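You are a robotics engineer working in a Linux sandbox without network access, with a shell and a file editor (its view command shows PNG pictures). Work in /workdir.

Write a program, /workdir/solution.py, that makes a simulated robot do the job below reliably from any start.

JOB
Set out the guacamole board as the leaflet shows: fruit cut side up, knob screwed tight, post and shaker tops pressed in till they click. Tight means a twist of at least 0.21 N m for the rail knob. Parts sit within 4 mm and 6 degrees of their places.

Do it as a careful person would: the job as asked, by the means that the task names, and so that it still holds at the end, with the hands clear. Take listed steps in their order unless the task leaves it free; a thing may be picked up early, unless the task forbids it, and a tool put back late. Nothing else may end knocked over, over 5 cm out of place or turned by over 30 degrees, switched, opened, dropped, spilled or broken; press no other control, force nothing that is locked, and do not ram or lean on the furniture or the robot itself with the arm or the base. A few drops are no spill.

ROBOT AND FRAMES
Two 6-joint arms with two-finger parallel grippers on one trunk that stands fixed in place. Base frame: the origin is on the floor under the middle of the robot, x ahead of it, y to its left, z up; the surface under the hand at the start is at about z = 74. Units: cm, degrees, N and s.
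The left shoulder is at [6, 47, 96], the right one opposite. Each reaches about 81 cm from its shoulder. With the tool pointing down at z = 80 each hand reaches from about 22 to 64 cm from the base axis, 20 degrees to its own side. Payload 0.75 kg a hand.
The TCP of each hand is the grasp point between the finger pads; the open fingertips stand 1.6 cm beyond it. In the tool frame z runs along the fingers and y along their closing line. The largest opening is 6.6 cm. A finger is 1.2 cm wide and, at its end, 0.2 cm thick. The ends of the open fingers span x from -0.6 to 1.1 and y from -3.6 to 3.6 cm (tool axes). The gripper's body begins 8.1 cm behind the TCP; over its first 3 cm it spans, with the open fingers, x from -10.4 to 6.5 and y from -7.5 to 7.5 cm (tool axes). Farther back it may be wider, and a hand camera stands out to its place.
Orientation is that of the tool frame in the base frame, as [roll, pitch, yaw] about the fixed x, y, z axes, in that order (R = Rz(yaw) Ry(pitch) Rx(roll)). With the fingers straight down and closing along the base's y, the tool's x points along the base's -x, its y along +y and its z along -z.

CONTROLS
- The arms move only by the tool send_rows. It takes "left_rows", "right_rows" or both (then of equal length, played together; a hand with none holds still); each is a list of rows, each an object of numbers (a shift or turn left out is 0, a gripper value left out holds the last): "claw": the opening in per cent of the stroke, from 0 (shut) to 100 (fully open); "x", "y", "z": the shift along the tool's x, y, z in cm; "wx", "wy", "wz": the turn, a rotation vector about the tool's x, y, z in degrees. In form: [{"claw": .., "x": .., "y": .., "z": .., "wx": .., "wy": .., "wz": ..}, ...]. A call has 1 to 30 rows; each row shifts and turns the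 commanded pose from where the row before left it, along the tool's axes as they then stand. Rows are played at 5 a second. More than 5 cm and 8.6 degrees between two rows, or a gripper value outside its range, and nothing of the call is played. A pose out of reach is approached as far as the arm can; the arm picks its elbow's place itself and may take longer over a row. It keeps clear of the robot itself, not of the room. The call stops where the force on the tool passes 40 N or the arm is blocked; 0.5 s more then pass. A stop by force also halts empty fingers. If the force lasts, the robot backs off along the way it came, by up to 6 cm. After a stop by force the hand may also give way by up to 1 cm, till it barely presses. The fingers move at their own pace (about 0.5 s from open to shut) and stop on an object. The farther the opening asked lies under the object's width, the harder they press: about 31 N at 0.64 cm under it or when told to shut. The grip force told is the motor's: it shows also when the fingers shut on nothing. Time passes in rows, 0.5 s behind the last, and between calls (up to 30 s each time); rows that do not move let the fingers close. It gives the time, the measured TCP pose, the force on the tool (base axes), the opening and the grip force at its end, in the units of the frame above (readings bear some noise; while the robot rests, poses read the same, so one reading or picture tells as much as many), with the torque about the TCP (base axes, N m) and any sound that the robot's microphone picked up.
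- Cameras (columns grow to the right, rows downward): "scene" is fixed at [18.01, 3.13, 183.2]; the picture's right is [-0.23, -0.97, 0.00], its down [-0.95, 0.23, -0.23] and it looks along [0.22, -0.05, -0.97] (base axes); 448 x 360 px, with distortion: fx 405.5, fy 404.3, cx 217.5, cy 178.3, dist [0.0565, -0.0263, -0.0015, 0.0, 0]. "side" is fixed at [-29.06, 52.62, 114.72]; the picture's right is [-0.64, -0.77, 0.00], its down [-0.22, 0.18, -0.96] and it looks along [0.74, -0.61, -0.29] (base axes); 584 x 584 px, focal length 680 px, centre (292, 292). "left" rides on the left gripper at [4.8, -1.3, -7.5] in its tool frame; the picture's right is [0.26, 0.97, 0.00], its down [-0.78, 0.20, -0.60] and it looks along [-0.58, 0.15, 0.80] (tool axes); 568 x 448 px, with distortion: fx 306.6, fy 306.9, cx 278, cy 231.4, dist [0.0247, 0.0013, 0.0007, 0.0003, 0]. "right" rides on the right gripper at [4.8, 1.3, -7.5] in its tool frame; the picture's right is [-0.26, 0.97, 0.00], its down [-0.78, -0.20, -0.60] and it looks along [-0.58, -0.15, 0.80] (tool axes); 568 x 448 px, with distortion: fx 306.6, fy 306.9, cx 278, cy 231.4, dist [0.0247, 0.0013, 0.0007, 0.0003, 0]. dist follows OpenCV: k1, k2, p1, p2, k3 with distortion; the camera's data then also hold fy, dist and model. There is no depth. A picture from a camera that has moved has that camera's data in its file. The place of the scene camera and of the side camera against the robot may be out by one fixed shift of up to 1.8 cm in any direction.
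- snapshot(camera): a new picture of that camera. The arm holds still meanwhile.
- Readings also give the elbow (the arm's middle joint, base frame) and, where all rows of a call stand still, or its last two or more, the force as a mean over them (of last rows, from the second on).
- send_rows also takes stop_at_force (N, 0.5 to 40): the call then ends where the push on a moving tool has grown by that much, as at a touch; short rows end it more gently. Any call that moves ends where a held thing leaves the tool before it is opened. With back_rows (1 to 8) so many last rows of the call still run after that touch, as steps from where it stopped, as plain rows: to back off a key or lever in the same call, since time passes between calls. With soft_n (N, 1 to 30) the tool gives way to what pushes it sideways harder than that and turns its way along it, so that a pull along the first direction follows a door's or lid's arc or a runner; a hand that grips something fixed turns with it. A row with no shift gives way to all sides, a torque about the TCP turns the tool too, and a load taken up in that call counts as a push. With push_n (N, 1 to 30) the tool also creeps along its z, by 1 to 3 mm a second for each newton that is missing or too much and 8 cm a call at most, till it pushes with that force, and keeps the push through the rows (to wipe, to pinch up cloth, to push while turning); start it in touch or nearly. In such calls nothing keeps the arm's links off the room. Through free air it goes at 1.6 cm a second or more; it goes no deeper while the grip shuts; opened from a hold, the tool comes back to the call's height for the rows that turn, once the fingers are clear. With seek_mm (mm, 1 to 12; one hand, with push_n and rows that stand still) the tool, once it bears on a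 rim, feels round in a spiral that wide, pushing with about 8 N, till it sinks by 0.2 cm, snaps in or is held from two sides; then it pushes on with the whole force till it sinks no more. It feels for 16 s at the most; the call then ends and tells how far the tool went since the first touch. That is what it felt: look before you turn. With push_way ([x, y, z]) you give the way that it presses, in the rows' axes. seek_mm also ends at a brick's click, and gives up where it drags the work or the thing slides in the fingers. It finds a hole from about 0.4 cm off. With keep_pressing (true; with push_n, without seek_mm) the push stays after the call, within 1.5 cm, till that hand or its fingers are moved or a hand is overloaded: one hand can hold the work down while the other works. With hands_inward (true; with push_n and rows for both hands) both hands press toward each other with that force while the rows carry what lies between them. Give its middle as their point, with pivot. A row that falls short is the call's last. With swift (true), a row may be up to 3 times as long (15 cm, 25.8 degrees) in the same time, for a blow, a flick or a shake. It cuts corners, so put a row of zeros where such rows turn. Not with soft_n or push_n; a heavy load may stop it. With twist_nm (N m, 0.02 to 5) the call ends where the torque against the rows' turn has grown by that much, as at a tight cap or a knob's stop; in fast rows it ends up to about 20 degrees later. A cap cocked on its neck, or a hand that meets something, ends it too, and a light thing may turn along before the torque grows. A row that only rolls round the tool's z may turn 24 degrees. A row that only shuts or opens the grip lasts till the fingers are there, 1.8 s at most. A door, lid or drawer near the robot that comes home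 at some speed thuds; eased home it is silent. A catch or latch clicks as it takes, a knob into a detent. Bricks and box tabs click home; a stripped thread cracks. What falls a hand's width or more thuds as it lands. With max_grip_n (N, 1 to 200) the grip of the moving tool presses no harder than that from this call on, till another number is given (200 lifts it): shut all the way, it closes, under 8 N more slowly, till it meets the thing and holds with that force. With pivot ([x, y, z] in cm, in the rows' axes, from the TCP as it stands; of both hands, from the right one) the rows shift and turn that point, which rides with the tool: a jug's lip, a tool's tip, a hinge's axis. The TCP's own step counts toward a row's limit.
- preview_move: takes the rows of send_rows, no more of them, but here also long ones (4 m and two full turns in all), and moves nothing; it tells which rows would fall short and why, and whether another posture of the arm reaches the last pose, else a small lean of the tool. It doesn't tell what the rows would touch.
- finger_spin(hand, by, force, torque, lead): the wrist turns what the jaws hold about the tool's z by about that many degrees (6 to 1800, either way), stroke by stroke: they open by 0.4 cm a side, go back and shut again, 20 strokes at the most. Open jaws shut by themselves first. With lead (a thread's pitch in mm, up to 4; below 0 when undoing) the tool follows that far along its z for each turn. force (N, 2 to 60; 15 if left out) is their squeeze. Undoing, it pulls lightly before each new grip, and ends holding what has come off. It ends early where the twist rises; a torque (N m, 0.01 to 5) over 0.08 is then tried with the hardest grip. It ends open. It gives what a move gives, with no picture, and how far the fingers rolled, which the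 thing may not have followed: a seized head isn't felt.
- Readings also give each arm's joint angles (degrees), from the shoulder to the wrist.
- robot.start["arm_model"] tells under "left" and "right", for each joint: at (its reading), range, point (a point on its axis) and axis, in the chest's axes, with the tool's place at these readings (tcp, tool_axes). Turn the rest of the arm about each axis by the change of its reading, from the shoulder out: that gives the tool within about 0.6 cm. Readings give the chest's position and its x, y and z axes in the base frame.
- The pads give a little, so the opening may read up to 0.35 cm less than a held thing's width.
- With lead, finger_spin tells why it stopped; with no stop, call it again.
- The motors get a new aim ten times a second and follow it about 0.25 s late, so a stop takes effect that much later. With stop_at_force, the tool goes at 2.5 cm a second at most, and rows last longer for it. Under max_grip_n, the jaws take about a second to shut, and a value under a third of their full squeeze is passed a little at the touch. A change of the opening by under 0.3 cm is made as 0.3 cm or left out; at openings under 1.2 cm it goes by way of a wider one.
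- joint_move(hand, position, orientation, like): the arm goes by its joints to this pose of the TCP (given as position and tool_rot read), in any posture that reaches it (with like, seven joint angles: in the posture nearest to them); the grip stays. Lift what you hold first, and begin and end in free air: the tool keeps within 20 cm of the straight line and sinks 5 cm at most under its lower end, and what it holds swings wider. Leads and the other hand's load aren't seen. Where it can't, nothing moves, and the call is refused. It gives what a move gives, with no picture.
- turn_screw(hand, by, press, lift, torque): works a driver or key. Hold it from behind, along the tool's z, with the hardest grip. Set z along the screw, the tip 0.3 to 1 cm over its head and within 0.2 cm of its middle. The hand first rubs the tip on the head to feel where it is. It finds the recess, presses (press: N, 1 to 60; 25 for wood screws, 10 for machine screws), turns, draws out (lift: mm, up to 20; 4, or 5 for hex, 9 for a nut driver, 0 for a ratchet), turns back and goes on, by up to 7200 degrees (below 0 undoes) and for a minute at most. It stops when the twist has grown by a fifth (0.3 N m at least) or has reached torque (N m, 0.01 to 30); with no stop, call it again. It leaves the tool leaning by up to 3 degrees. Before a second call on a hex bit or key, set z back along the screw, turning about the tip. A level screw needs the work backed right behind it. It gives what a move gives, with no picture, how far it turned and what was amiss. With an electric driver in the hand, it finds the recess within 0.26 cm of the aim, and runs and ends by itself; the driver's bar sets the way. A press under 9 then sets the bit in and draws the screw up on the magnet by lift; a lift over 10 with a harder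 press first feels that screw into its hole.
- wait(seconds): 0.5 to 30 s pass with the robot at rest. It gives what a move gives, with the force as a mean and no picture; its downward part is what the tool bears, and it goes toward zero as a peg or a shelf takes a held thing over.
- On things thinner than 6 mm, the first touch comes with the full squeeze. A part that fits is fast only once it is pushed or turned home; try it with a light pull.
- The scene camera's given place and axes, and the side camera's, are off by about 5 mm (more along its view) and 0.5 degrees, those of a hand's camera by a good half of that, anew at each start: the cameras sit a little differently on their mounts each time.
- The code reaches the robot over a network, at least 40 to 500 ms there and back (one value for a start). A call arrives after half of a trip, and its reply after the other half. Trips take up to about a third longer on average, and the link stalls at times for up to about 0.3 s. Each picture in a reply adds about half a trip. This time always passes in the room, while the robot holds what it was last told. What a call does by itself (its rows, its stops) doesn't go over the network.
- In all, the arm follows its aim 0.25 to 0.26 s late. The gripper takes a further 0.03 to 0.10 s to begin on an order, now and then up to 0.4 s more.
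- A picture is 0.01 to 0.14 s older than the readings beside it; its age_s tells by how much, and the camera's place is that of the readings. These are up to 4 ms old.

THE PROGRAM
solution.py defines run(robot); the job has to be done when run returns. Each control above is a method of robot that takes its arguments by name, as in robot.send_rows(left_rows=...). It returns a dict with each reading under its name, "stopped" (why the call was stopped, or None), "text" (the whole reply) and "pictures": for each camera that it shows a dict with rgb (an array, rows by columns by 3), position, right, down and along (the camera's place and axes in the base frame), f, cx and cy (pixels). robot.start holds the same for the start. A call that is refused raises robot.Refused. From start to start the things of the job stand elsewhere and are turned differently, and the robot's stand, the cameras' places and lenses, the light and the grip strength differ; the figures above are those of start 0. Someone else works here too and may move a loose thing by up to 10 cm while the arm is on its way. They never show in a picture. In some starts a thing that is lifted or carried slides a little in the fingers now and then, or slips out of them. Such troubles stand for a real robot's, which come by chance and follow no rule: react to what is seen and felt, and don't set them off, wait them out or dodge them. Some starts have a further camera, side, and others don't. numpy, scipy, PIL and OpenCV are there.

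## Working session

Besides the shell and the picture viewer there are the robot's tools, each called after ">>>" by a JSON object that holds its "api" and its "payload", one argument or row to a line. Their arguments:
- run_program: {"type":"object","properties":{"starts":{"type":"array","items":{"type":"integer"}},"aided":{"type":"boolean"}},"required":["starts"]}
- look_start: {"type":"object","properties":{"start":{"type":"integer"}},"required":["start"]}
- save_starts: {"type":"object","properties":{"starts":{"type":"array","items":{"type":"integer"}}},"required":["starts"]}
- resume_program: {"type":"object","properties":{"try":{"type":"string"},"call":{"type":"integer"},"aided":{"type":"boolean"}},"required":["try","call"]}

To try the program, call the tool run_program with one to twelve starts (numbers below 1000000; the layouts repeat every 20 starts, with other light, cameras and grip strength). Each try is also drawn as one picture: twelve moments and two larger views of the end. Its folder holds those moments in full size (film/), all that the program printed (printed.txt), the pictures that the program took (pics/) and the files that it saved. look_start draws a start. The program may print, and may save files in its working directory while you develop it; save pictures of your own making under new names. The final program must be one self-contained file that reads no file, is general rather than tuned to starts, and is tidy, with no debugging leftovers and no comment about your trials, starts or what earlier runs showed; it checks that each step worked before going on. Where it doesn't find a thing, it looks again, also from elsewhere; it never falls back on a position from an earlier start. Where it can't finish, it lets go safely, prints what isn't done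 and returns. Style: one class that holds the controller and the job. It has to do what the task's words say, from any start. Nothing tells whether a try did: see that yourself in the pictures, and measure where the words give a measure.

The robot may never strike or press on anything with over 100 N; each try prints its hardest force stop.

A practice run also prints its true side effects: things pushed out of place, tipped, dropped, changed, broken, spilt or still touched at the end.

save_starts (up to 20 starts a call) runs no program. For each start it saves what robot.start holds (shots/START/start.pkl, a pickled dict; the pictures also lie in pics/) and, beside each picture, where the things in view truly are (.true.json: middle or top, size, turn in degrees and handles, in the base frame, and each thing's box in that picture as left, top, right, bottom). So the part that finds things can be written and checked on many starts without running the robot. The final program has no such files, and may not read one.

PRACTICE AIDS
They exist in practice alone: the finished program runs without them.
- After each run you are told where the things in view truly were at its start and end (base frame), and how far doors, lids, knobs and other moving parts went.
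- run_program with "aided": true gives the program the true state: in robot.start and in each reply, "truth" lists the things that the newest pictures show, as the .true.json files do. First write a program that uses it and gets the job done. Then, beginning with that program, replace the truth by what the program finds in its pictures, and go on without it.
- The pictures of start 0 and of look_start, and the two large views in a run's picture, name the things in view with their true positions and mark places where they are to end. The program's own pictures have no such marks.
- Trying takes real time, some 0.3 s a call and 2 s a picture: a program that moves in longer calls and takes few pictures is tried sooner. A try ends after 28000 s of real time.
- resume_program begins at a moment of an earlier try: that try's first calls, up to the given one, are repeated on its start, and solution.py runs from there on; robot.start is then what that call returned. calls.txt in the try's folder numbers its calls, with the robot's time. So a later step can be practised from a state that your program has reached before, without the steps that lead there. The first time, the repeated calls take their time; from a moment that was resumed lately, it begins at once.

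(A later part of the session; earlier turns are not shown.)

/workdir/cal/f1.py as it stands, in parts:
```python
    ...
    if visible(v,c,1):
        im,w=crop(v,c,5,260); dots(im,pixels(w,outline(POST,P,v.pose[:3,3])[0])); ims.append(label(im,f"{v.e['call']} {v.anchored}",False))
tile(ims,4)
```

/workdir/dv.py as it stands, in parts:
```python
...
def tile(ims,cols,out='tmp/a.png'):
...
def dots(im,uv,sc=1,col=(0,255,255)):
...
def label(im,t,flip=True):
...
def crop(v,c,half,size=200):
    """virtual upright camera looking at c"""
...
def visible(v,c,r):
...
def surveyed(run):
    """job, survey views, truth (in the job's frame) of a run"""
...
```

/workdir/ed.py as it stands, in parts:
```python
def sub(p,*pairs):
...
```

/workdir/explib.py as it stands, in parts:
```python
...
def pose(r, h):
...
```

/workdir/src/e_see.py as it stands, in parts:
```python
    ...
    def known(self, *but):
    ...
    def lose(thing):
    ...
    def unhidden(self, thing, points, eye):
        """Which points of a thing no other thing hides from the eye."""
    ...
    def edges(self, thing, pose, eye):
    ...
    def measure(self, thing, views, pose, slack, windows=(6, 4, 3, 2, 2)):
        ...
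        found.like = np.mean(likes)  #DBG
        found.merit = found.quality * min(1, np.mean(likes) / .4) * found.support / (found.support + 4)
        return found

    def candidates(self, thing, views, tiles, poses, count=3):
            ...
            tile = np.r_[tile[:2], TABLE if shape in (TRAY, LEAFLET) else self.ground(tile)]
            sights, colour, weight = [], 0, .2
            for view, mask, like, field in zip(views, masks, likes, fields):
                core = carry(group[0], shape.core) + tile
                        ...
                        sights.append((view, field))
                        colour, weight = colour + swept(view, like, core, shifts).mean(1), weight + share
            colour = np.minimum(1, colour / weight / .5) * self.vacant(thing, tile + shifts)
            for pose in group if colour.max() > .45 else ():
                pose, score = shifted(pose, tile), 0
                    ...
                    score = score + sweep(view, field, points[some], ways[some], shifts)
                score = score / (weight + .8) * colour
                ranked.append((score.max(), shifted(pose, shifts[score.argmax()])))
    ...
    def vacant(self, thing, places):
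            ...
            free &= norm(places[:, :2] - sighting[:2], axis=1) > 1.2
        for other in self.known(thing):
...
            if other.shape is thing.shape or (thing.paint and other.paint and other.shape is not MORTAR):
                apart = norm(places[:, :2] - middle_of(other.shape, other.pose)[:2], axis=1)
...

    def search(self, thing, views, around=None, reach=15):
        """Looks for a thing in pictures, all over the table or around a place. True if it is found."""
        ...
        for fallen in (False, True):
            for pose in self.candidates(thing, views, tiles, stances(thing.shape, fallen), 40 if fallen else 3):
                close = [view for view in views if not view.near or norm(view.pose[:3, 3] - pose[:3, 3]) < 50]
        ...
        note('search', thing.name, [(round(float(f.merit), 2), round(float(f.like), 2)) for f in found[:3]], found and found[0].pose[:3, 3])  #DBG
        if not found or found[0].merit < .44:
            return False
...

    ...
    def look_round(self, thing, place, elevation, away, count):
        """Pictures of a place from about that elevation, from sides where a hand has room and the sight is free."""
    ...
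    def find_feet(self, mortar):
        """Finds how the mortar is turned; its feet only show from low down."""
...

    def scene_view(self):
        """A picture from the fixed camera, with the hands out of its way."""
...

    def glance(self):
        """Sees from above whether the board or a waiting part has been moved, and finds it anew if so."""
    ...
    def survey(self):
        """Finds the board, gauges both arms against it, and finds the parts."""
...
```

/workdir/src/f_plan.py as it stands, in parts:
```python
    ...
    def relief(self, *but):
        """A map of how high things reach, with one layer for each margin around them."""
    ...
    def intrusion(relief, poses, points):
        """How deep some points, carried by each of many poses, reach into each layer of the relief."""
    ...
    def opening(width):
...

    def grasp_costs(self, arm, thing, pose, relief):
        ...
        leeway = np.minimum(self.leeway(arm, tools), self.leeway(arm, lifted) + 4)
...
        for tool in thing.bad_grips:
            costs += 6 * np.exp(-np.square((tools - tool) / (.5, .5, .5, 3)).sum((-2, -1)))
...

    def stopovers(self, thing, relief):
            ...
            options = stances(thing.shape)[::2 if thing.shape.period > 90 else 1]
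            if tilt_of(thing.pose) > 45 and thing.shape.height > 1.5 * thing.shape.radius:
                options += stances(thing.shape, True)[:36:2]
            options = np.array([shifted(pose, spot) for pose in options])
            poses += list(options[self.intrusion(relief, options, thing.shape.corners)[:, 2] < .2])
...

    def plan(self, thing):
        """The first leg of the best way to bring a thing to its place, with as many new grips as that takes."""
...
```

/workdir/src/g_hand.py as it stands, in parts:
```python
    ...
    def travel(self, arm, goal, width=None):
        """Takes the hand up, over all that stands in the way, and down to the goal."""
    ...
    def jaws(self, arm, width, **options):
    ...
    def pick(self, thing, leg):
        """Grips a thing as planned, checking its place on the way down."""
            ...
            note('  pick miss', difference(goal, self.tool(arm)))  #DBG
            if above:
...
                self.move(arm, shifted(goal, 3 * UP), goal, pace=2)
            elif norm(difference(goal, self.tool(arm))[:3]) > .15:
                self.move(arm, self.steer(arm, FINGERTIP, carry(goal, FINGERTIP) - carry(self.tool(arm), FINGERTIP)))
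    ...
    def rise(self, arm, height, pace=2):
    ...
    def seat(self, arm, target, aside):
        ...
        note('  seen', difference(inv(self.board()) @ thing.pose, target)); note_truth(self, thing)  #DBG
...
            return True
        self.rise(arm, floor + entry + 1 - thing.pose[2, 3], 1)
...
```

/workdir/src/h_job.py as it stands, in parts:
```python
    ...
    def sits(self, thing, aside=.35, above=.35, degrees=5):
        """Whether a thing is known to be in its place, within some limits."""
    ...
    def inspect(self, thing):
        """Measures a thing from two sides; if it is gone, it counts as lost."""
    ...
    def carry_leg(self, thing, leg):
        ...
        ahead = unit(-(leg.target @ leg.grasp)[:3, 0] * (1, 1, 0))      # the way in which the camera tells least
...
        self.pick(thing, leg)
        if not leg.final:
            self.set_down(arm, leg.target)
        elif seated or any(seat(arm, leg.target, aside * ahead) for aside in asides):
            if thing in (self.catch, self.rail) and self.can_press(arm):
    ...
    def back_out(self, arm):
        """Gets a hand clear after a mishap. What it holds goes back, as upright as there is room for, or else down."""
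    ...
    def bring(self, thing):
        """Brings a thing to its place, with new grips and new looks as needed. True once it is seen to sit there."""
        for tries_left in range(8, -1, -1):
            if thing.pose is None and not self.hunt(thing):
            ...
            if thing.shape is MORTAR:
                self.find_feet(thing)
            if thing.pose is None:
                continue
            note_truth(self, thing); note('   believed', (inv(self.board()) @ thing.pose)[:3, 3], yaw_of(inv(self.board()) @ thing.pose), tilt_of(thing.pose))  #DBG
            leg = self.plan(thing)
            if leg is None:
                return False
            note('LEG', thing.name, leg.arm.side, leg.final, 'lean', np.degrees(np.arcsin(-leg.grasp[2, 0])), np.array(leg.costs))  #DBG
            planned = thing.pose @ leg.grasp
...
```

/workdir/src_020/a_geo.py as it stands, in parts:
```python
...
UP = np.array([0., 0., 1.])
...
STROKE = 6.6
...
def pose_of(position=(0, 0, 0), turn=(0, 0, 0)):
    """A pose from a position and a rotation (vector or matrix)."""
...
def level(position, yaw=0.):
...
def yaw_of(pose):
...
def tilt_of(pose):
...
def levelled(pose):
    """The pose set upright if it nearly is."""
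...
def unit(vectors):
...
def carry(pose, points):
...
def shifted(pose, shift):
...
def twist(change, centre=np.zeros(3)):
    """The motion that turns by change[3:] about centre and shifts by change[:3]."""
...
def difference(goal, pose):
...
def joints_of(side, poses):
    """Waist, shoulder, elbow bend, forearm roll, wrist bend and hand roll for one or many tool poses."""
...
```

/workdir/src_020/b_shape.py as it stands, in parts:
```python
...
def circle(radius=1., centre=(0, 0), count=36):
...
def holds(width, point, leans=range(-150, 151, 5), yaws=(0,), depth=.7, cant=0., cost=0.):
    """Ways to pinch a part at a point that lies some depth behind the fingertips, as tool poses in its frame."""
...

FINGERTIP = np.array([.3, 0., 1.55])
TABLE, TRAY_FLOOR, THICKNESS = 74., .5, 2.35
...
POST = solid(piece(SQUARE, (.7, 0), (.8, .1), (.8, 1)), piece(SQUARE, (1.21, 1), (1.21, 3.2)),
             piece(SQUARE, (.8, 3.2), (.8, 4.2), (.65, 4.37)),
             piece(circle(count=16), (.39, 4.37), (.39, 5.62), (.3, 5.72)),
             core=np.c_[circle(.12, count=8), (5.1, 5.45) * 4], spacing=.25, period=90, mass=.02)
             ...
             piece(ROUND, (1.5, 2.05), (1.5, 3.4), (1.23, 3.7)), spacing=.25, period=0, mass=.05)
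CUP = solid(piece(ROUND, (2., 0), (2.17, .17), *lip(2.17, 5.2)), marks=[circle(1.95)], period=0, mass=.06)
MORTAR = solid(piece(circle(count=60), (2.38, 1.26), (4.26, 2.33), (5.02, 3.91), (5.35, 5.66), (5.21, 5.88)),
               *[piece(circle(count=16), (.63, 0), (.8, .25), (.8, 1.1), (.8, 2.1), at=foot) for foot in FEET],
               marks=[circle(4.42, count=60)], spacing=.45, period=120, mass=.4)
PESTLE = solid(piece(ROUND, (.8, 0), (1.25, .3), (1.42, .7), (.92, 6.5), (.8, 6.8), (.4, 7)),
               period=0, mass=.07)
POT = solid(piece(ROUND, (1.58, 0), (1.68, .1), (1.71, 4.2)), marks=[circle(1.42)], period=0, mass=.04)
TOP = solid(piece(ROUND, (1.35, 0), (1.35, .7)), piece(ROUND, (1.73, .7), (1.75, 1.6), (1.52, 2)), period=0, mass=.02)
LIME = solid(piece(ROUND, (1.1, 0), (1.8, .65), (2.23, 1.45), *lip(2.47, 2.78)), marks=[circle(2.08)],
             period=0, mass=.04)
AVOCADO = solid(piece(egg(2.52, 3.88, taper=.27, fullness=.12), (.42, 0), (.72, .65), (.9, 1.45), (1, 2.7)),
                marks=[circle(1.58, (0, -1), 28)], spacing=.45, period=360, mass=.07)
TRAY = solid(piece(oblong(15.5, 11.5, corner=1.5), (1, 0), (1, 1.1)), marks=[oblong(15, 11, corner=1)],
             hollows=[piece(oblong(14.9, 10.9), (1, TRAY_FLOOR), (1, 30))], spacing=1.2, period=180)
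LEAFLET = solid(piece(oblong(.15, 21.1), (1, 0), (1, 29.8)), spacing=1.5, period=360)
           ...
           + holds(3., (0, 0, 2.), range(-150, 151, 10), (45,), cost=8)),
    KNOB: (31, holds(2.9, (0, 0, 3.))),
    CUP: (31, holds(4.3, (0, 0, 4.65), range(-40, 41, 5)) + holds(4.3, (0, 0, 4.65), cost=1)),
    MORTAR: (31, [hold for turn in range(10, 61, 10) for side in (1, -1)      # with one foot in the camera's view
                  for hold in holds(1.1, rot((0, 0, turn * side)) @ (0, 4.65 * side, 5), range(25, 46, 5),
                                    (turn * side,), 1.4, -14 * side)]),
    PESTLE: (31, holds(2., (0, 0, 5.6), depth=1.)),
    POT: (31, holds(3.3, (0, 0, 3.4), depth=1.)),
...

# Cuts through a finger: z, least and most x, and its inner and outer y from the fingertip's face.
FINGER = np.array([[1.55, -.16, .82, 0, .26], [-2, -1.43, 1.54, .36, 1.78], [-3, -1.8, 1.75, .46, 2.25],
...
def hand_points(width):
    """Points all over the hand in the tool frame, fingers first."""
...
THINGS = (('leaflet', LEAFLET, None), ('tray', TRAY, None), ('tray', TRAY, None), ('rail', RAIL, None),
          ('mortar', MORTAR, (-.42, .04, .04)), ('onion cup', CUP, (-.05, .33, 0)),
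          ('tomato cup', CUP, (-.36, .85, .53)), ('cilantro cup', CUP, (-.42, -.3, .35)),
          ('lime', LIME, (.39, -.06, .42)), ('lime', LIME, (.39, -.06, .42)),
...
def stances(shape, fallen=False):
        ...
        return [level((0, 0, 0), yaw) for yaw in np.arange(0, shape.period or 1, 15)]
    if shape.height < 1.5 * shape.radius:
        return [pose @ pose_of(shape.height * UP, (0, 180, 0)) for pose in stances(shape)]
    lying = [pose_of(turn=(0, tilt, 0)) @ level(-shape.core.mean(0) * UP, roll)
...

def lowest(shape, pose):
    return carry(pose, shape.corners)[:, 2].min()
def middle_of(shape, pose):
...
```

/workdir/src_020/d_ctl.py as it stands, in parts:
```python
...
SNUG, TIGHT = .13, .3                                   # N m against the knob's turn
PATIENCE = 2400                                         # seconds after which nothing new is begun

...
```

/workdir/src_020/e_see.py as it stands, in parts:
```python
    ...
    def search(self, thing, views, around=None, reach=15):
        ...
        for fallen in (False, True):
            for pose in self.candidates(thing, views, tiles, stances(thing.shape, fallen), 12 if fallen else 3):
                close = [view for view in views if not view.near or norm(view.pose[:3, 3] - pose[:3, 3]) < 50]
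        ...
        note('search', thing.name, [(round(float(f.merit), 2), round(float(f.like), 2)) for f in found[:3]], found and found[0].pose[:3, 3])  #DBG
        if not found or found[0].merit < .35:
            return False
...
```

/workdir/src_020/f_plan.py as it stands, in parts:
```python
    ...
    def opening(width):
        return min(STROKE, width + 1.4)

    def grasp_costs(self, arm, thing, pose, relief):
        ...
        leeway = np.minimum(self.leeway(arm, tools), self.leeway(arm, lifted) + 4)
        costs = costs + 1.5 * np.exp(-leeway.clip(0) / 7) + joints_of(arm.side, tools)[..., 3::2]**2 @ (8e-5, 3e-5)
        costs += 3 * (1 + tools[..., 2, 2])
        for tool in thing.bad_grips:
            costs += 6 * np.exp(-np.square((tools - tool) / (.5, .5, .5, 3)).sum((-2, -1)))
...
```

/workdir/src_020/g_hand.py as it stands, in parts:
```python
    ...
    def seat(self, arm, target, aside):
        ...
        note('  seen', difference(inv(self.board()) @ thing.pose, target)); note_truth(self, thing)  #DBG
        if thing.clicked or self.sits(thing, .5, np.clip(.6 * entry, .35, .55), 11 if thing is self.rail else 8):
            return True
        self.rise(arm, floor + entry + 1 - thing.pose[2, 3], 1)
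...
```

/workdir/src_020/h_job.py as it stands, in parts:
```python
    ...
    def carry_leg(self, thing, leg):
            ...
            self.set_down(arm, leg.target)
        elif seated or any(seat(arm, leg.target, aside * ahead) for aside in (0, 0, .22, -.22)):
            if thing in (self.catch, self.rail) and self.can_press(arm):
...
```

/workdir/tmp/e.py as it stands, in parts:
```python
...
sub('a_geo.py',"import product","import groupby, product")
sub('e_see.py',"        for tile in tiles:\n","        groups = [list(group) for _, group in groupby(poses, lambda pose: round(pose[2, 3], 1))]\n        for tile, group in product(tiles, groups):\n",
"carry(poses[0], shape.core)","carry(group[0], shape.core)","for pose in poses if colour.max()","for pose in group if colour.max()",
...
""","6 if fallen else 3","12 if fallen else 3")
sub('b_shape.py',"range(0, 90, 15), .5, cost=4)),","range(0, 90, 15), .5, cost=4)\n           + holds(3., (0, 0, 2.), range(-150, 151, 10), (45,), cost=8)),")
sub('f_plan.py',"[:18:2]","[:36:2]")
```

```bash
cd /workdir && rm -rf src_020 && cp -r src src_020 && cat ed.py && cat > tmp/p1.py <<'EOF'
from ed import sub
sub('f_plan.py',
"return min(STROKE, width + 1.4)", "return np.clip(width + 1.4, 3.8, STROKE)",
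"""        costs = costs + 1.5 * np.exp(-leeway.clip(0) / 7) + joints_of(arm.side, tools)[..., 3::2]**2 @ (8e-5, 3e-5)
        costs += 3 * (1 + tools[..., 2, 2])
""",
"""        costs = costs + (1.3 + 5 * thing.shape.mass) * np.exp(-leeway.clip(0) / 7)
        costs += 3 * (1 + tools[..., 2, 2]) + joints_of(arm.side, tools)[..., 3::2]**2 @ (8e-5, 3e-5)
""")
sub('g_hand.py',
"""            if above:
                self.move(arm, shifted(goal, 3 * UP), goal, pace=2)
""",
"""            if above:
                if abs(difference(shifted(goal, 4.5 * UP), self.tool(arm))[:3] @ goal[:3, 1]) > .2:
                    self.move(arm, shifted(goal, 3.3 * UP), pace=2)
                self.move(arm, shifted(goal, 3 * UP), goal, pace=2)
""",
"""        if thing.clicked or self.sits(thing, .5, np.clip(.6 * entry, .35, .55), 11 if thing is self.rail else 8):
""",
"""        limits = max(.5, entry), np.clip(.6 * entry, .35, .55), 11 if thing is self.rail else 8
        if thing.clicked or self.sits(thing, *limits):
""")
sub('h_job.py',
"""        self.pick(thing, leg)
        if not leg.final:""",
"""        asides = (-.15, -.45, -.15, .15) if thing.shape is MORTAR else (0, 0, .22, -.22)
        self.pick(thing, leg)
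        if not leg.final:""",
"for aside in (0, 0, .22, -.22)):", "for aside in asides):")
sub('e_see.py',
"12 if fallen else 3", "40 if fallen else 3",
"found[0].merit < .35", "found[0].merit < .44",
"""        for other in self.known(thing):
            if other.shape is thing.shape or""",
"""        for other in self.known(thing):
            if other.shape is LEAFLET and thing.paint:      # its pictures show the parts, too
                behind, aside, _ = carry(inv(levelled(other.pose)), places).T
                free &= (behind < 1) | (abs(aside) > LEAFLET.radius)
            if other.shape is thing.shape or""")
EOF
./py tmp/p1.py; cat src/a_geo.py | sed -n 1,80p
```

```text
def sub(p,*pairs):
    p='/workdir/src/'+p; s=open(p).read()
    for a,b in zip(pairs[::2],pairs[1::2]):
        if isinstance(a,tuple):
            i=s.index(a[0]); j=s.index(a[1],i+1) if a[1] else len(s); s=s[:i]+b+s[j:]
        else:
            assert s.count(a)==1,(p,a,s.count(a)); s=s.replace(a,b)
    open(p,'w').write(s)
"""Sets out the guacamole board as its leaflet shows.

Every part has a small solid model whose outline is fitted to the pictures. The board's own
markings tell where the hands truly are, and the fingers' edges where their cameras sit.
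Lengths are in cm, angles in degrees, poses are 4 x 4 matrices in the base frame.
"""
import re
from contextlib import suppress
from itertools import groupby, product
from types import SimpleNamespace

import cv2
import numpy as np
from numpy.linalg import inv, norm
from scipy.spatial.transform import Rotation

Record = type('Record', (SimpleNamespace,), {'__eq__': object.__eq__, '__hash__': object.__hash__})

UP = np.array([0., 0., 1.])
SHOULDER = {'left': np.array([6., 47., 96.]), 'right': np.array([6., -47., 96.])}
UPPER_ARM, FOREARM, HAND = 30.594, 30., 20.
STROKE = 6.6


# ---------------------------------------------------------------- poses and arm kinematics

def rot(vector):
    return cv2.Rodrigues(np.radians(np.asarray(vector, float)))[0]


def rotvec(matrix):
    return Rotation.from_matrix(matrix[:3, :3]).as_rotvec(degrees=True)


def pose_of(position=(0, 0, 0), turn=(0, 0, 0)):
    """A pose from a position and a rotation (vector or matrix)."""
    pose = np.eye(4)
    pose[:3, :3] = turn[:3, :3] if np.ndim(turn) == 2 else rot(turn)
    pose[:3, 3] = position
    return pose


def level(position, yaw=0.):
    return pose_of(position, (0, 0, yaw))


def yaw_of(pose):
    return np.degrees(np.arctan2(pose[1, 0] - pose[0, 1], pose[0, 0] + pose[1, 1]))


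def tilt_of(pose):
    return np.degrees(np.arccos(np.clip(pose[2, 2], -1, 1)))


def levelled(pose):
    """The pose set upright if it nearly is."""
    return level(pose[:3, 3] + (pose[:3, 2] - UP) * 2, yaw_of(pose)) if tilt_of(pose) < 12 else pose


def wrap(angle, period=360.):
    return (angle + period / 2) % period - period / 2


def unit(vectors):
    return vectors / (norm(vectors, axis=-1, keepdims=True) + 1e-12)


def carry(pose, points):
    return np.asarray(points, float) @ pose[:3, :3].T + pose[:3, 3]


def shifted(pose, shift):
    return pose_of(pose[:3, 3] + shift, pose)


def twist(change, centre=np.zeros(3)):
    """The motion that turns by change[3:] about centre and shifts by change[:3]."""
    turn = rot(change[3:])
    return pose_of(centre - turn @ centre + change[:3], turn)
```

```bash
cd /workdir && cat > tmp/p2.py <<'EOF'
from ed import sub
sub('e_see.py',
"carry(inv(levelled(other.pose)), places).T", "carry(inv(level(other.pose[:3, 3], yaw_of(other.pose))), places).T")
sub('b_shape.py',
"marks=[circle(1.95)], period=0, mass=.06)", "marks=[circle(1.95)],\n            core=np.c_[circle(1.1, count=12), (1, 2) * 6], period=0, mass=.06)")
EOF
./py tmp/p2.py; ./build.py lib; cat > cal/c1.py <<'EOF'
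from dv import *
R={}
for d in sorted(glob.glob('runs/020*')):
    j,V,T=surveyed(d[5:])
    for t in j.things:
        if t.shape is CUP and t.pose is not None:
            C=[]
            for v in V:
                core=carry(t.pose,CUP.core)
                if v.near and norm(v.pose[:3,3]-core[0])>50: continue
                at=pixels(v,core[j.unhidden(t,core,v.pose[:3,3])]); at=at[sample(v.free,at,0)>0]; C+=list(sample(v.colour,at))
            R.setdefault(t.name,[]).append(np.array(C))
P={n:p for n,_,p in THINGS}
for n,L in R.items():
    A=np.vstack(L); m=np.median(A,0); print(n,P[n],'median',m,'q',np.percentile(A,[15,85],axis=0).T.tolist().__repr__()[:0],np.percentile(A,15,axis=0),np.percentile(A,85,axis=0))
    print('  old',np.array([likeness(c,P[n]).mean() for c in L])); print('  new',np.array([likeness(c,tuple(m)).mean() for c in L]))
pickle.dump(R,open('cal/cupcol.pkl','wb'))
EOF
./py cal/c1.py
```

```text
onion cup (-0.05, 0.33, 0) median [-0.41  0.48  0.  ] q  [-0.56  0.35 -0.08] [0.01 0.64 0.11]
  old [0.55 0.65 0.47 0.57 0.6  0.57 0.5  0.46 0.57 0.4  0.41 0.55]
  new [0.64 0.72 0.71 0.7  0.6  0.74 0.59 0.67 0.69 0.67 0.59 0.64]
tomato cup (-0.36, 0.85, 0.53) median [-0.46  0.95  0.59] q  [-0.67  0.81  0.5 ] [-0.13  1.14  0.68]
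  old [0.74 0.68 0.73 0.74 0.72 0.78 0.79 0.85 0.75 0.73 0.74 0.64]
  new [0.66 0.6  0.64 0.7  0.65 0.72 0.74 0.81 0.72 0.66 0.74 0.64]
cilantro cup (-0.42, -0.3, 0.35) median [-0.43 -0.31  0.42] q  [-0.64 -0.58  0.28] [-0.19 -0.16  0.49]
  old [0.73 0.77 0.69 0.83 0.7  0.74 0.62 0.64 0.65 0.6  0.55 0.69]
  new [0.65 0.72 0.66 0.79 0.65 0.72 0.57 0.6  0.59 0.53 0.52 0.65]
chili cup (-0.28, 0.36, 0.95) median [-0.29  0.37  1.03] q  [-0.5   0.21  0.78] [-0.03  0.41  1.36]
  old [0.76 0.62 0.62 0.62 0.61 0.74 0.67 0.74 0.63 0.7  0.7  0.65]
  new [0.65 0.68 0.68 0.67 0.67 0.66 0.57 0.64 0.68 0.61 0.71 0.72]
```

```bash
cd /workdir && cat > tmp/p3.py <<'EOF'
from ed import sub
sub('b_shape.py',
"(-.05, .33, 0)", "(-.3, .42, 0)",
("    if shape.height < 1.5 * shape.radius:\n        return [pose @", "def lowest"),
'''    overturned = [pose @ pose_of(shape.height * UP, (0, 180, 0)) for pose in stances(shape) if shape is not POST]
    return overturned + [pose for tilt in (90, 72 if shape.height > 1.5 * shape.radius else 35)
                         for roll in {0, shape.period / 2} for pose in tipped(shape, tilt, roll, 20)]


def tipped(shape, tilt, roll, step):
    """A thing's poses on a surface at the origin when it is turned about its axis and then tipped, to all sides."""
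    pose = pose_of(turn=(0, tilt, 0)) @ level(-shape.core.mean(0) * UP, roll)
    return [level((0, 0, -lowest(shape, pose)), yaw) @ pose for yaw in range(0, 360, step)]


''',
'''FINGERTIP = np.array([.3, 0., 1.55])''',
'''def spare_holds(width, point, yaws=(0,)):
    """Holds near a part's middle, for when it has fallen over."""
    return holds(width, point, range(-180, 180, 10), yaws, .5, cost=5)


FINGERTIP = np.array([.3, 0., 1.55])''',
"KNOB: (31, holds(2.9, (0, 0, 3.))),", "KNOB: (31, holds(2.9, (0, 0, 3.)) + spare_holds(2.9, (0, 0, 2.6))),",
"holds(4.3, (0, 0, 4.65), cost=1)),", "holds(4.3, (0, 0, 4.65), cost=1)\n          + spare_holds(4.3, (0, 0, 2.6)) + spare_holds(4.3, (0, 0, .8))),",
("    PESTLE: (31, holds", "# Cuts through"),
'''    PESTLE: (31, holds(2., (0, 0, 5.6), depth=1.) + spare_holds(2.3, (0, 0, 3.5))),
    POT: (31, holds(3.3, (0, 0, 3.4), depth=1.) + spare_holds(3.3, (0, 0, 2.)) + spare_holds(3.3, (0, 0, .7))),
    TOP: (31, holds(3.45, (0, 0, 1.6), depth=.6) + spare_holds(3.45, (0, 0, 1.15))),
    LIME: (4, holds(5., (0, 0, 2.6), depth=1.2) + spare_holds(4.9, (0, 0, 1.9))),
    AVOCADO: (4, holds(5.2, (0, -.8, 2.6), yaws=(90, -90), depth=1.3) + spare_holds(5.1, (0, -.8, 1.85), (90, -90))
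              + [hold for cant in (16, -16)
                 for hold in holds(5., (0, -.8, 2.6), range(-60, 61, 10), (90, -90), 1.7, cant, 6)])}

''')
sub('f_plan.py',
'''            if tilt_of(thing.pose) > 45 and thing.shape.height > 1.5 * thing.shape.radius:
                options += stances(thing.shape, True)[:36:2]
''',
'''            if tilt_of(thing.pose) > 45:
                options += tipped(thing.shape, 90, 90, 40)
''')
sub('e_see.py',
'''            sights, colour, weight = [], 0, .2
''','''            sights, colour, weight, shown = [], 0, .2, 1
''',
'''                        colour, weight = colour + swept(view, like, core, shifts).mean(1), weight + share
''','''                        colour, weight = colour + swept(view, like, core, shifts).mean(1), weight + share
                        shown = shown + swept(view, view.free, core, shifts).mean(1)
''',
"score = score / (weight + .8) * colour", "score = score / shown * colour",
'''    def scene_view(self):''',
'''    def find_mouth(self, jar):
        """Finds which end of a fallen cup or pot is open: it shows more edges than the plain bottom does."""
        middle, disc = middle_of(jar.shape, jar.pose), [circle(jar.shape.radius * k / 8) for k in range(2, 7)]
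        busy = {0: [PLAIN], jar.shape.height: [PLAIN]}
        for view, end in product(self.look_round(jar, middle, 35, 19, 4), busy):
            points, eye = carry(jar.pose, np.pad(np.vstack(disc), ((0, 0), (0, 1))) + end * UP), view.pose[:3, 3]
            if unit(points.mean(0) - middle) @ unit(eye - points.mean(0)) > .4:
                at = pixels(view, points[self.unhidden(jar, points, eye)])
                busy[end].extend(norm(sample(view.field, at[sample(view.free, at, cv2.INTER_NEAREST) > 0]), axis=1))
        note('MOUTH', [(len(b), round(float(np.mean(b)), 2)) for b in busy.values()])  #DBG
        if np.mean(busy[0]) > np.mean(busy[jar.shape.height]):
            jar.pose = jar.pose @ pose_of(jar.shape.height * UP, (0, 180, 0))

    def scene_view(self):''')
sub('d_ctl.py', "PATIENCE = 2400 ", "PLAIN = .3                                              # a surface with weaker edges than this counts as plain\nPATIENCE = 2400 ")
EOF
./py tmp/p3.py; ./build.py lib; cat > cal/c2.py <<'EOF'
from dv import *
# busy-ness of the mouths of upright cups/pots, and of their walls
R={}
for d in sorted(glob.glob('runs/020*')):
    j,V,T=surveyed(d[5:])
    for t in j.things:
        if t.shape in (CUP,POT) and t.pose is not None:
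            disc=np.vstack([circle(t.shape.radius*k/8) for k in range(2,7)])
            for v in V:
                eye=v.pose[:3,3]; P=carry(t.pose,np.c_[disc,np.full(len(disc),t.shape.height)])
                if not v.near or norm(eye-P[0])>28 or unit(eye-P[0])[2]<.4: continue
                at=pixels(v,P[j.unhidden(t,P,eye)]); at=at[sample(v.free,at,0)>0]
                if len(at)<150: continue
                w=unit((eye-P.mean(0))*(1,1,0)); W=t.pose[:3,3]+w*t.shape.radius+np.outer(disc[:,0]*.6,np.cross(UP,w))+np.outer(disc[:,1]*.6+t.shape.height/2,UP)
                aw=pixels(v,W[j.unhidden(t,W,eye)]); aw=aw[sample(v.free,aw,0)>0]
                R.setdefault(t.name,[]).append((norm(sample(v.field,at),axis=1).mean(),norm(sample(v.field,aw),axis=1).mean() if len(aw)==180 else np.nan))
for n,L in R.items(): L=np.array(L); print(n,len(L),np.percentile(L[:,0],[0,10,50,90]),np.nanpercentile(L[:,1],[10,50,90,100]))
EOF
./py cal/c2.py
```

```text
onion cup 10 [0.68 0.68 0.72 0.74] [0.11 0.14 0.17 0.21]
tomato cup 30 [0.61 0.63 0.69 0.73] [0.11 0.16 0.28 0.31]
cilantro cup 19 [0.61 0.64 0.69 0.71] [0.09 0.12 0.18 0.21]
pepper pot 19 [0.38 0.39 0.44 0.51] [0.1  0.16 0.34 0.38]
salt pot 31 [0.32 0.33 0.38 0.45] [0.07 0.12 0.19 0.22]
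chili cup 7 [0.69 0.69 0.72 0.73] [0.13 0.19 0.22 0.26]
```

```bash
cd /workdir && cat > tmp/p4.py <<'EOF'
from ed import sub
sub('d_ctl.py', "PLAIN = .3  ", "PLAIN = .27 ")
sub('h_job.py',
"for tries_left in range(8, -1, -1):", "stumped = False\n        for tries_left in range(9, -1, -1):",
'''                self.find_feet(thing)
''','''                self.find_feet(thing)
            elif thing.shape in (CUP, POT) and tilt_of(thing.pose) > 45:
                self.find_mouth(thing)
''',
'''            if leg is None:
                return False
''','''            if leg is None and stumped:
                return False
            if leg is None:
                self.inspect(thing)
                stumped = thing.pose is not None
                continue
''')
EOF
./py tmp/p4.py; ./build.py lib; cat > cal/f4.py <<'EOF'
from dv import *
import time
for run in sys.argv[1:]:
    j,V,T=surveyed(run)
    for t in j.things: t.pose=None
    out=[]; t0=time.time(); lib._LOG.out=open('/dev/null','w')
    for t in j.things:
        j.search(t,V)
        if t.pose is None: out.append(f'{t.name}:NONE {j.last and round(j.last[0].merit,2)}'); continue
        if t.shape in (TRAY,LEAFLET): out.append(f'{t.name[:3]}{j.last[0].merit:.2f}'); continue
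        d=min(norm(x['centre']-middle_of(t.shape,t.pose)) for x in T if t.name in x['name'] or 'top' in t.name)
        out.append(f"{t.name[:3]}{j.last[0].merit:.2f}"+(f' OFF{d:.1f}' if d>.8 and t.shape is not TOP else ''))
    print(run,round(time.time()-t0),' '.join(out).replace('0.','.'),flush=True)
EOF
(./py cal/f4.py 020_start103 020_start100 020_start111 > tmp/o1.txt &  ./py cal/f4.py 020_start106 020_start119 020_start102 > tmp/o2.txt; wait); cat tmp/o1.txt tmp/o2.txt
```

```text
020_start103 106 lea.93 tra.76 tra.71 rai.91 mor.77 oni.85 tom.81 cil.79 lim.86 lim.86 avo.85 avo.84 chi.85 kno.79 pes.85 pep.71 sal.77 sha.79 sha.75 pos.51
020_start100 42 lea.94 tra.72 tra.71 rai.93 mor.65 oni.76 tom.76 cil.79 lim.89 lim.88 avo.88 avo.83 chi.84 kno.79 pes.83 pep.73 sal.77 sha.77 sha.70 pos.62
020_start111 46 lea.94 tra.75 tra.74 rai.92 mor.80 oni.77 tom.87 cil.86 lim.84 lim.83 avo.87 avo.87 chi.86 kno.86 pes.87 pep.73 sal.78 sha.81 sha.78 pos.64
020_start106 42 lea.95 tra.72 tra.65 rai.90 mor.73 oni.76 tom.80 cil.76 lim.89 lim.86 avo.86 avo.82 chi.84 kno.81 pes.81 pep.67 OFF34.5 sal.74 sha.79 sha.77 pos.55
020_start119 120 lea.90 tra.76 tra.71 rai.91 mor.83 oni.79 tom.84 cil.87 lim.90 lim.88 avo.85 avo.84 chi.90 kno.70 pes.86 pep.78 sal.83 sha.84 sha.80 pos.60
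020_start102 46 lea.94 tra.73 tra.72 rai.91 mor.80 oni.79 tom.81 cil.84 lim.86 lim.82 avo.85 avo.85 chi.83 kno.83 pes.84 pep.69 sal.74 sha.76 sha.70 pos.62
```

```bash
cd /workdir && cat > cal/f5.py <<'EOF'
from dv import *
j,V,T=surveyed(sys.argv[1]); th=[t for t in j.things if sys.argv[2] in t.name][0]; th.pose=None
print('leaflet',j.things[0].pose[:3,3],yaw_of(j.things[0].pose),[ (t['centre'],t['yaw']) for t in T if sys.argv[2] in t['name'] or 'leaf' in t['name']])
j.search(th,V)
for f in j.last[:4]: print(round(f.merit,2),round(f.quality,2),round(f.like,2),round(f.support),round(f.seen,2),f.pose[:3,3],f.pose[:3,2])
P=j.last[0].pose; c=middle_of(th.shape,P); ims=[]
for v in V:
    if visible(v,c,1):
        im,w=crop(v,c,7,200); dots(im,pixels(w,j.edges(th,P,v.pose[:3,3])[0])); ims.append(label(im,f"{v.e['call']} {v.anchored}",False))
tile(ims,5)
EOF
./py cal/f5.py 020_start106 pepper
```

```text
leaflet [72.53  4.06 74.38] 8.251509535969454 [(array([ 53.75, -35.1 ,  76.6 ]), 69.0)]
[0 0s] search pepper pot [(0.67, 0.55), (0.67, 0.73), (0.28, 0.57)] [75.55 -8.31 74.01]
0.67 0.71 0.55 64 0.93 [75.55 -8.31 74.01] [-0.07  0.02  1.  ]
0.67 0.67 0.73 519 6.92 [ 53.67 -35.14  74.47] [-0.01  0.01  1.  ]
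0.28 0.28 0.57 217 7.18 [ 52.94 -33.98  74.39] [ 0.04 -0.14  0.99]
```

View /workdir/tmp/a.png

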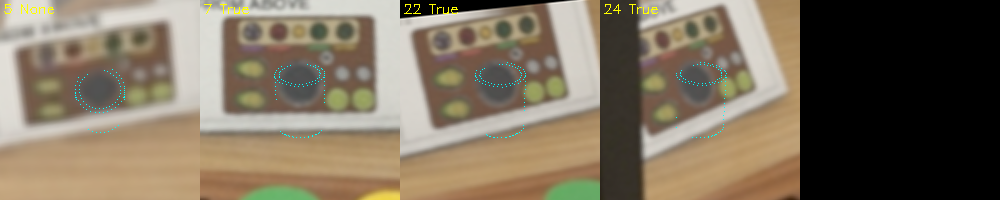

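```bash
cd /workdir && cat > tmp/p5.py <<'EOF'
from ed import sub
sub('e_see.py', "(behind < 1)", "(behind < -.5)", "found.support / (found.support + 4)\n        return found", "found.support / (found.support + 4 + len(views))\n        return found")
EOF
./py tmp/p5.py; ./build.py; (./py cal/f4.py 020_start103  > tmp/o1.txt &  ./py cal/f4.py 020_start106 020_start107 > tmp/o2.txt; wait); cat tmp/o1.txt tmp/o2.txt; cat cal/p1.py; grep -h 'search post' runs/020*/out.txt | cut -c1-90
```

```text
020_start103 100 lea.91 tra.76 tra.70 rai.90 mor.77 oni.84 tom.79 cil.78 lim.83 lim.82 avo.82 avo.82 chi.84 kno.77 pes.83 pep.70 sal.76 sha.77 sha.73 pos.50
020_start106 42 lea.92 tra.71 tra.65 rai.89 mor.73 oni.74 tom.79 cil.74 lim.86 lim.83 avo.84 avo.79 chi.83 kno.79 pes.79 pep.64 sal.73 sha.77 sha.74 pos.54
020_start107 45 lea.92 tra.67 tra.65 rai.90 mor.76 oni.73 tom.80 cil.80 lim.82 lim.81 avo.85 avo.83 chi.81 kno.81 pes.79 pep.72 sal.75 sha.78 sha.73 pos.59
from dv import *
import time,os
lib._LOG.out=open(os.devnull,'w')
R={}
for k in range(20):
    j=planjob(k); t0=time.time()
    if k==3: j.things[-1].pose=level((63.1,29.4,75.2),-12)@pose_of(turn=(0,90,0))@pose_of((0,0,-2.85))
    if k==19: j.things[-1].pose=level((69.3,18.6,76.2),15)@pose_of(turn=(0,73,0))@level((0,0,-2.85),45)
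    for i,th in enumerate(j.steps):
        s=''; n=th.name
        for _ in range(5):
            leg=j.plan(th)
            if leg is None: s+='NONE'; break
            s+=f'{leg.arm.side[0].upper()}{lean_yaw(leg.grasp)[0]}'+(f'({leg.costs[0]:.0f},{leg.costs[1]:.0f})' if max(leg.costs)>3.5 else '')+('*' if n=='rail' and leg.width<3 else ''); th.pose=j.board()@leg.target
            if leg.final: break
        th.pose=j.board()@th.place; th.done=True; R.setdefault((i,n),[]).append(s)
        if n=='knob':
            a,g,sw=j.stroke_for(th); R.setdefault((i,'screw'),[]).append(f'{a.side[0]}{lean_yaw(g)[0]}/{sw}')
for n,v in R.items(): print(n[1],' '.join(v))
[34 40s] search post [(0.62, 0.67), (0.62, 0.67), (0.62, 0.67)] [61.87 15.16 73.99]
[34 47s] search post [(0.62, 0.61), (0.23, 0.3), (0.15, 0.17)] [59.93 22.58 74.5 ]
[34 39s] search post [(0.38, 0.5), (0.31, 0.36), (0.27, 0.6)] [ 64.69 -31.86  73.34]
[54 98s] search post [(0.38, 0.54), (0.38, 0.53), (0.31, 0.33)] [ 53.14 -14.05  76.43]
[69 134s] search post [(0.37, 0.48), (0.32, 0.55), (0.32, 0.66)] [ 63.24 -31.59  75.15]
[34 44s] search post [(0.61, 0.71), (0.61, 0.71), (0.61, 0.71)] [55.91 19.12 74.55]
[34 48s] search post [(0.55, 0.42), (0.54, 0.42), (0.3, 0.66)] [66.29 24.62 73.93]
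[34 42s] search post [(0.6, 0.76), (0.59, 0.76), (0.36, 0.59)] [67.66 20.75 73.92]
[34 47s] search post [(0.6, 0.56), (0.59, 0.55), (0.59, 0.56)] [63.2  17.69 74.  ]
[34 43s] search post [(0.54, 0.54), (0.54, 0.54), (0.54, 0.6)] [62.52 21.61 74.04]
[34 42s] search post [(0.63, 0.63), (0.63, 0.63), (0.25, 0.59)] [61.64 19.34 73.96]
[34 42s] search post [(0.63, 0.51), (0.63, 0.51), (0.23, 0.52)] [60.77 17.16 73.95]
[34 55s] search post [(0.57, 0.68), (0.56, 0.68), (0.49, 0.67)] [62.27 17.1  73.86]
[34 40s] search post [(0.59, 0.48), (0.47, 0.5), (0.37, 0.39)] [66.7  19.   75.28]
[64 118s] search post [(0.62, 0.63), (0.46, 0.38), (0.4, 0.74)] [43.98  0.23 77.55]
```

```bash
cd /workdir && sed -i 's/found\[0\].merit < .44/found[0].merit < .41/' src/e_see.py && cat > exp_drop.py <<'EOF'
def _main(robot):
    _LOG.most=520
    job=Job(robot); job.survey(); job.hole_shift=lambda c,v: np.zeros(3)
    rng=np.random.default_rng(int(abs(robot.start['left_position'][0])*100))
    S={n:[t for t in job.steps if t.name.endswith(n)] for n in ('lime','avocado','pot','top','cup','pestle','knob')}
    S['knob'][0].place,S['knob'][0].entries=level((7.8,7.5,0)),[.1]
    for t in S['top']: t.place,t.entries=level((7.8,-7.5,0)),[.1]
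    S['cup']=[S['cup'][0],S['cup'][3]]
    for t in S['cup']: t.place=shifted(t.place,(0,np.sign(t.place[1,3])*2,0))
    for n in rng.permutation(list(S)):
        t=S[n][rng.integers(len(S[n]))]
        if _LOG.calls>430: break
        job.glance()
        if t.pose is None: continue
        checkpoint(job,'drop '+t.name)
        try:
            leg=job.plan(t); arm=leg.arm; job.pick(t,leg); job.rise(arm,4)
            T=job.tool(arm); want=rng.choice([60,130]) if n in ('lime','avocado','top') else 75; rel=job.relief(t); best=None
            for a in sorted(range(-130,131,10),key=lambda a:abs(abs(a)-want)):
                for yaw in sorted(range(-90,91,15),key=abs):
                    G=twist(np.r_[0,0,0,0,0,yaw],T[:3,3])@T@pose_of(turn=(0,a,0))
                    pts=np.vstack([hand_points(STROKE),carry(arm.grip,t.shape.points)])
                    G=shifted(G,(job.intrusion(rel,G[None],pts)[0,2]+1.5)*UP)
                    if job.leeway(arm,G)>6 and best is None: best=G; note('DROP',t.name,a,yaw,G[2,3])
            job.rise(arm,6); job.travel(arm,shifted(best,2*UP)); job.move(arm,best); arm.held=None; job.jaws(arm,STROKE); job.lose(t); job.rise(arm,4)
        except InterruptedError as e:
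            note('EXP TROUBLE',e); job.back_out(arm)
        checkpoint(job,t.name)
        job.catch=job.post
        try: t.done=job.bring(t)
        except InterruptedError as e: note('WAIT',e)
        note('DONE',t.name,t.done)
EOF
./build.py exp_drop.py
```

```text
(no output)
```

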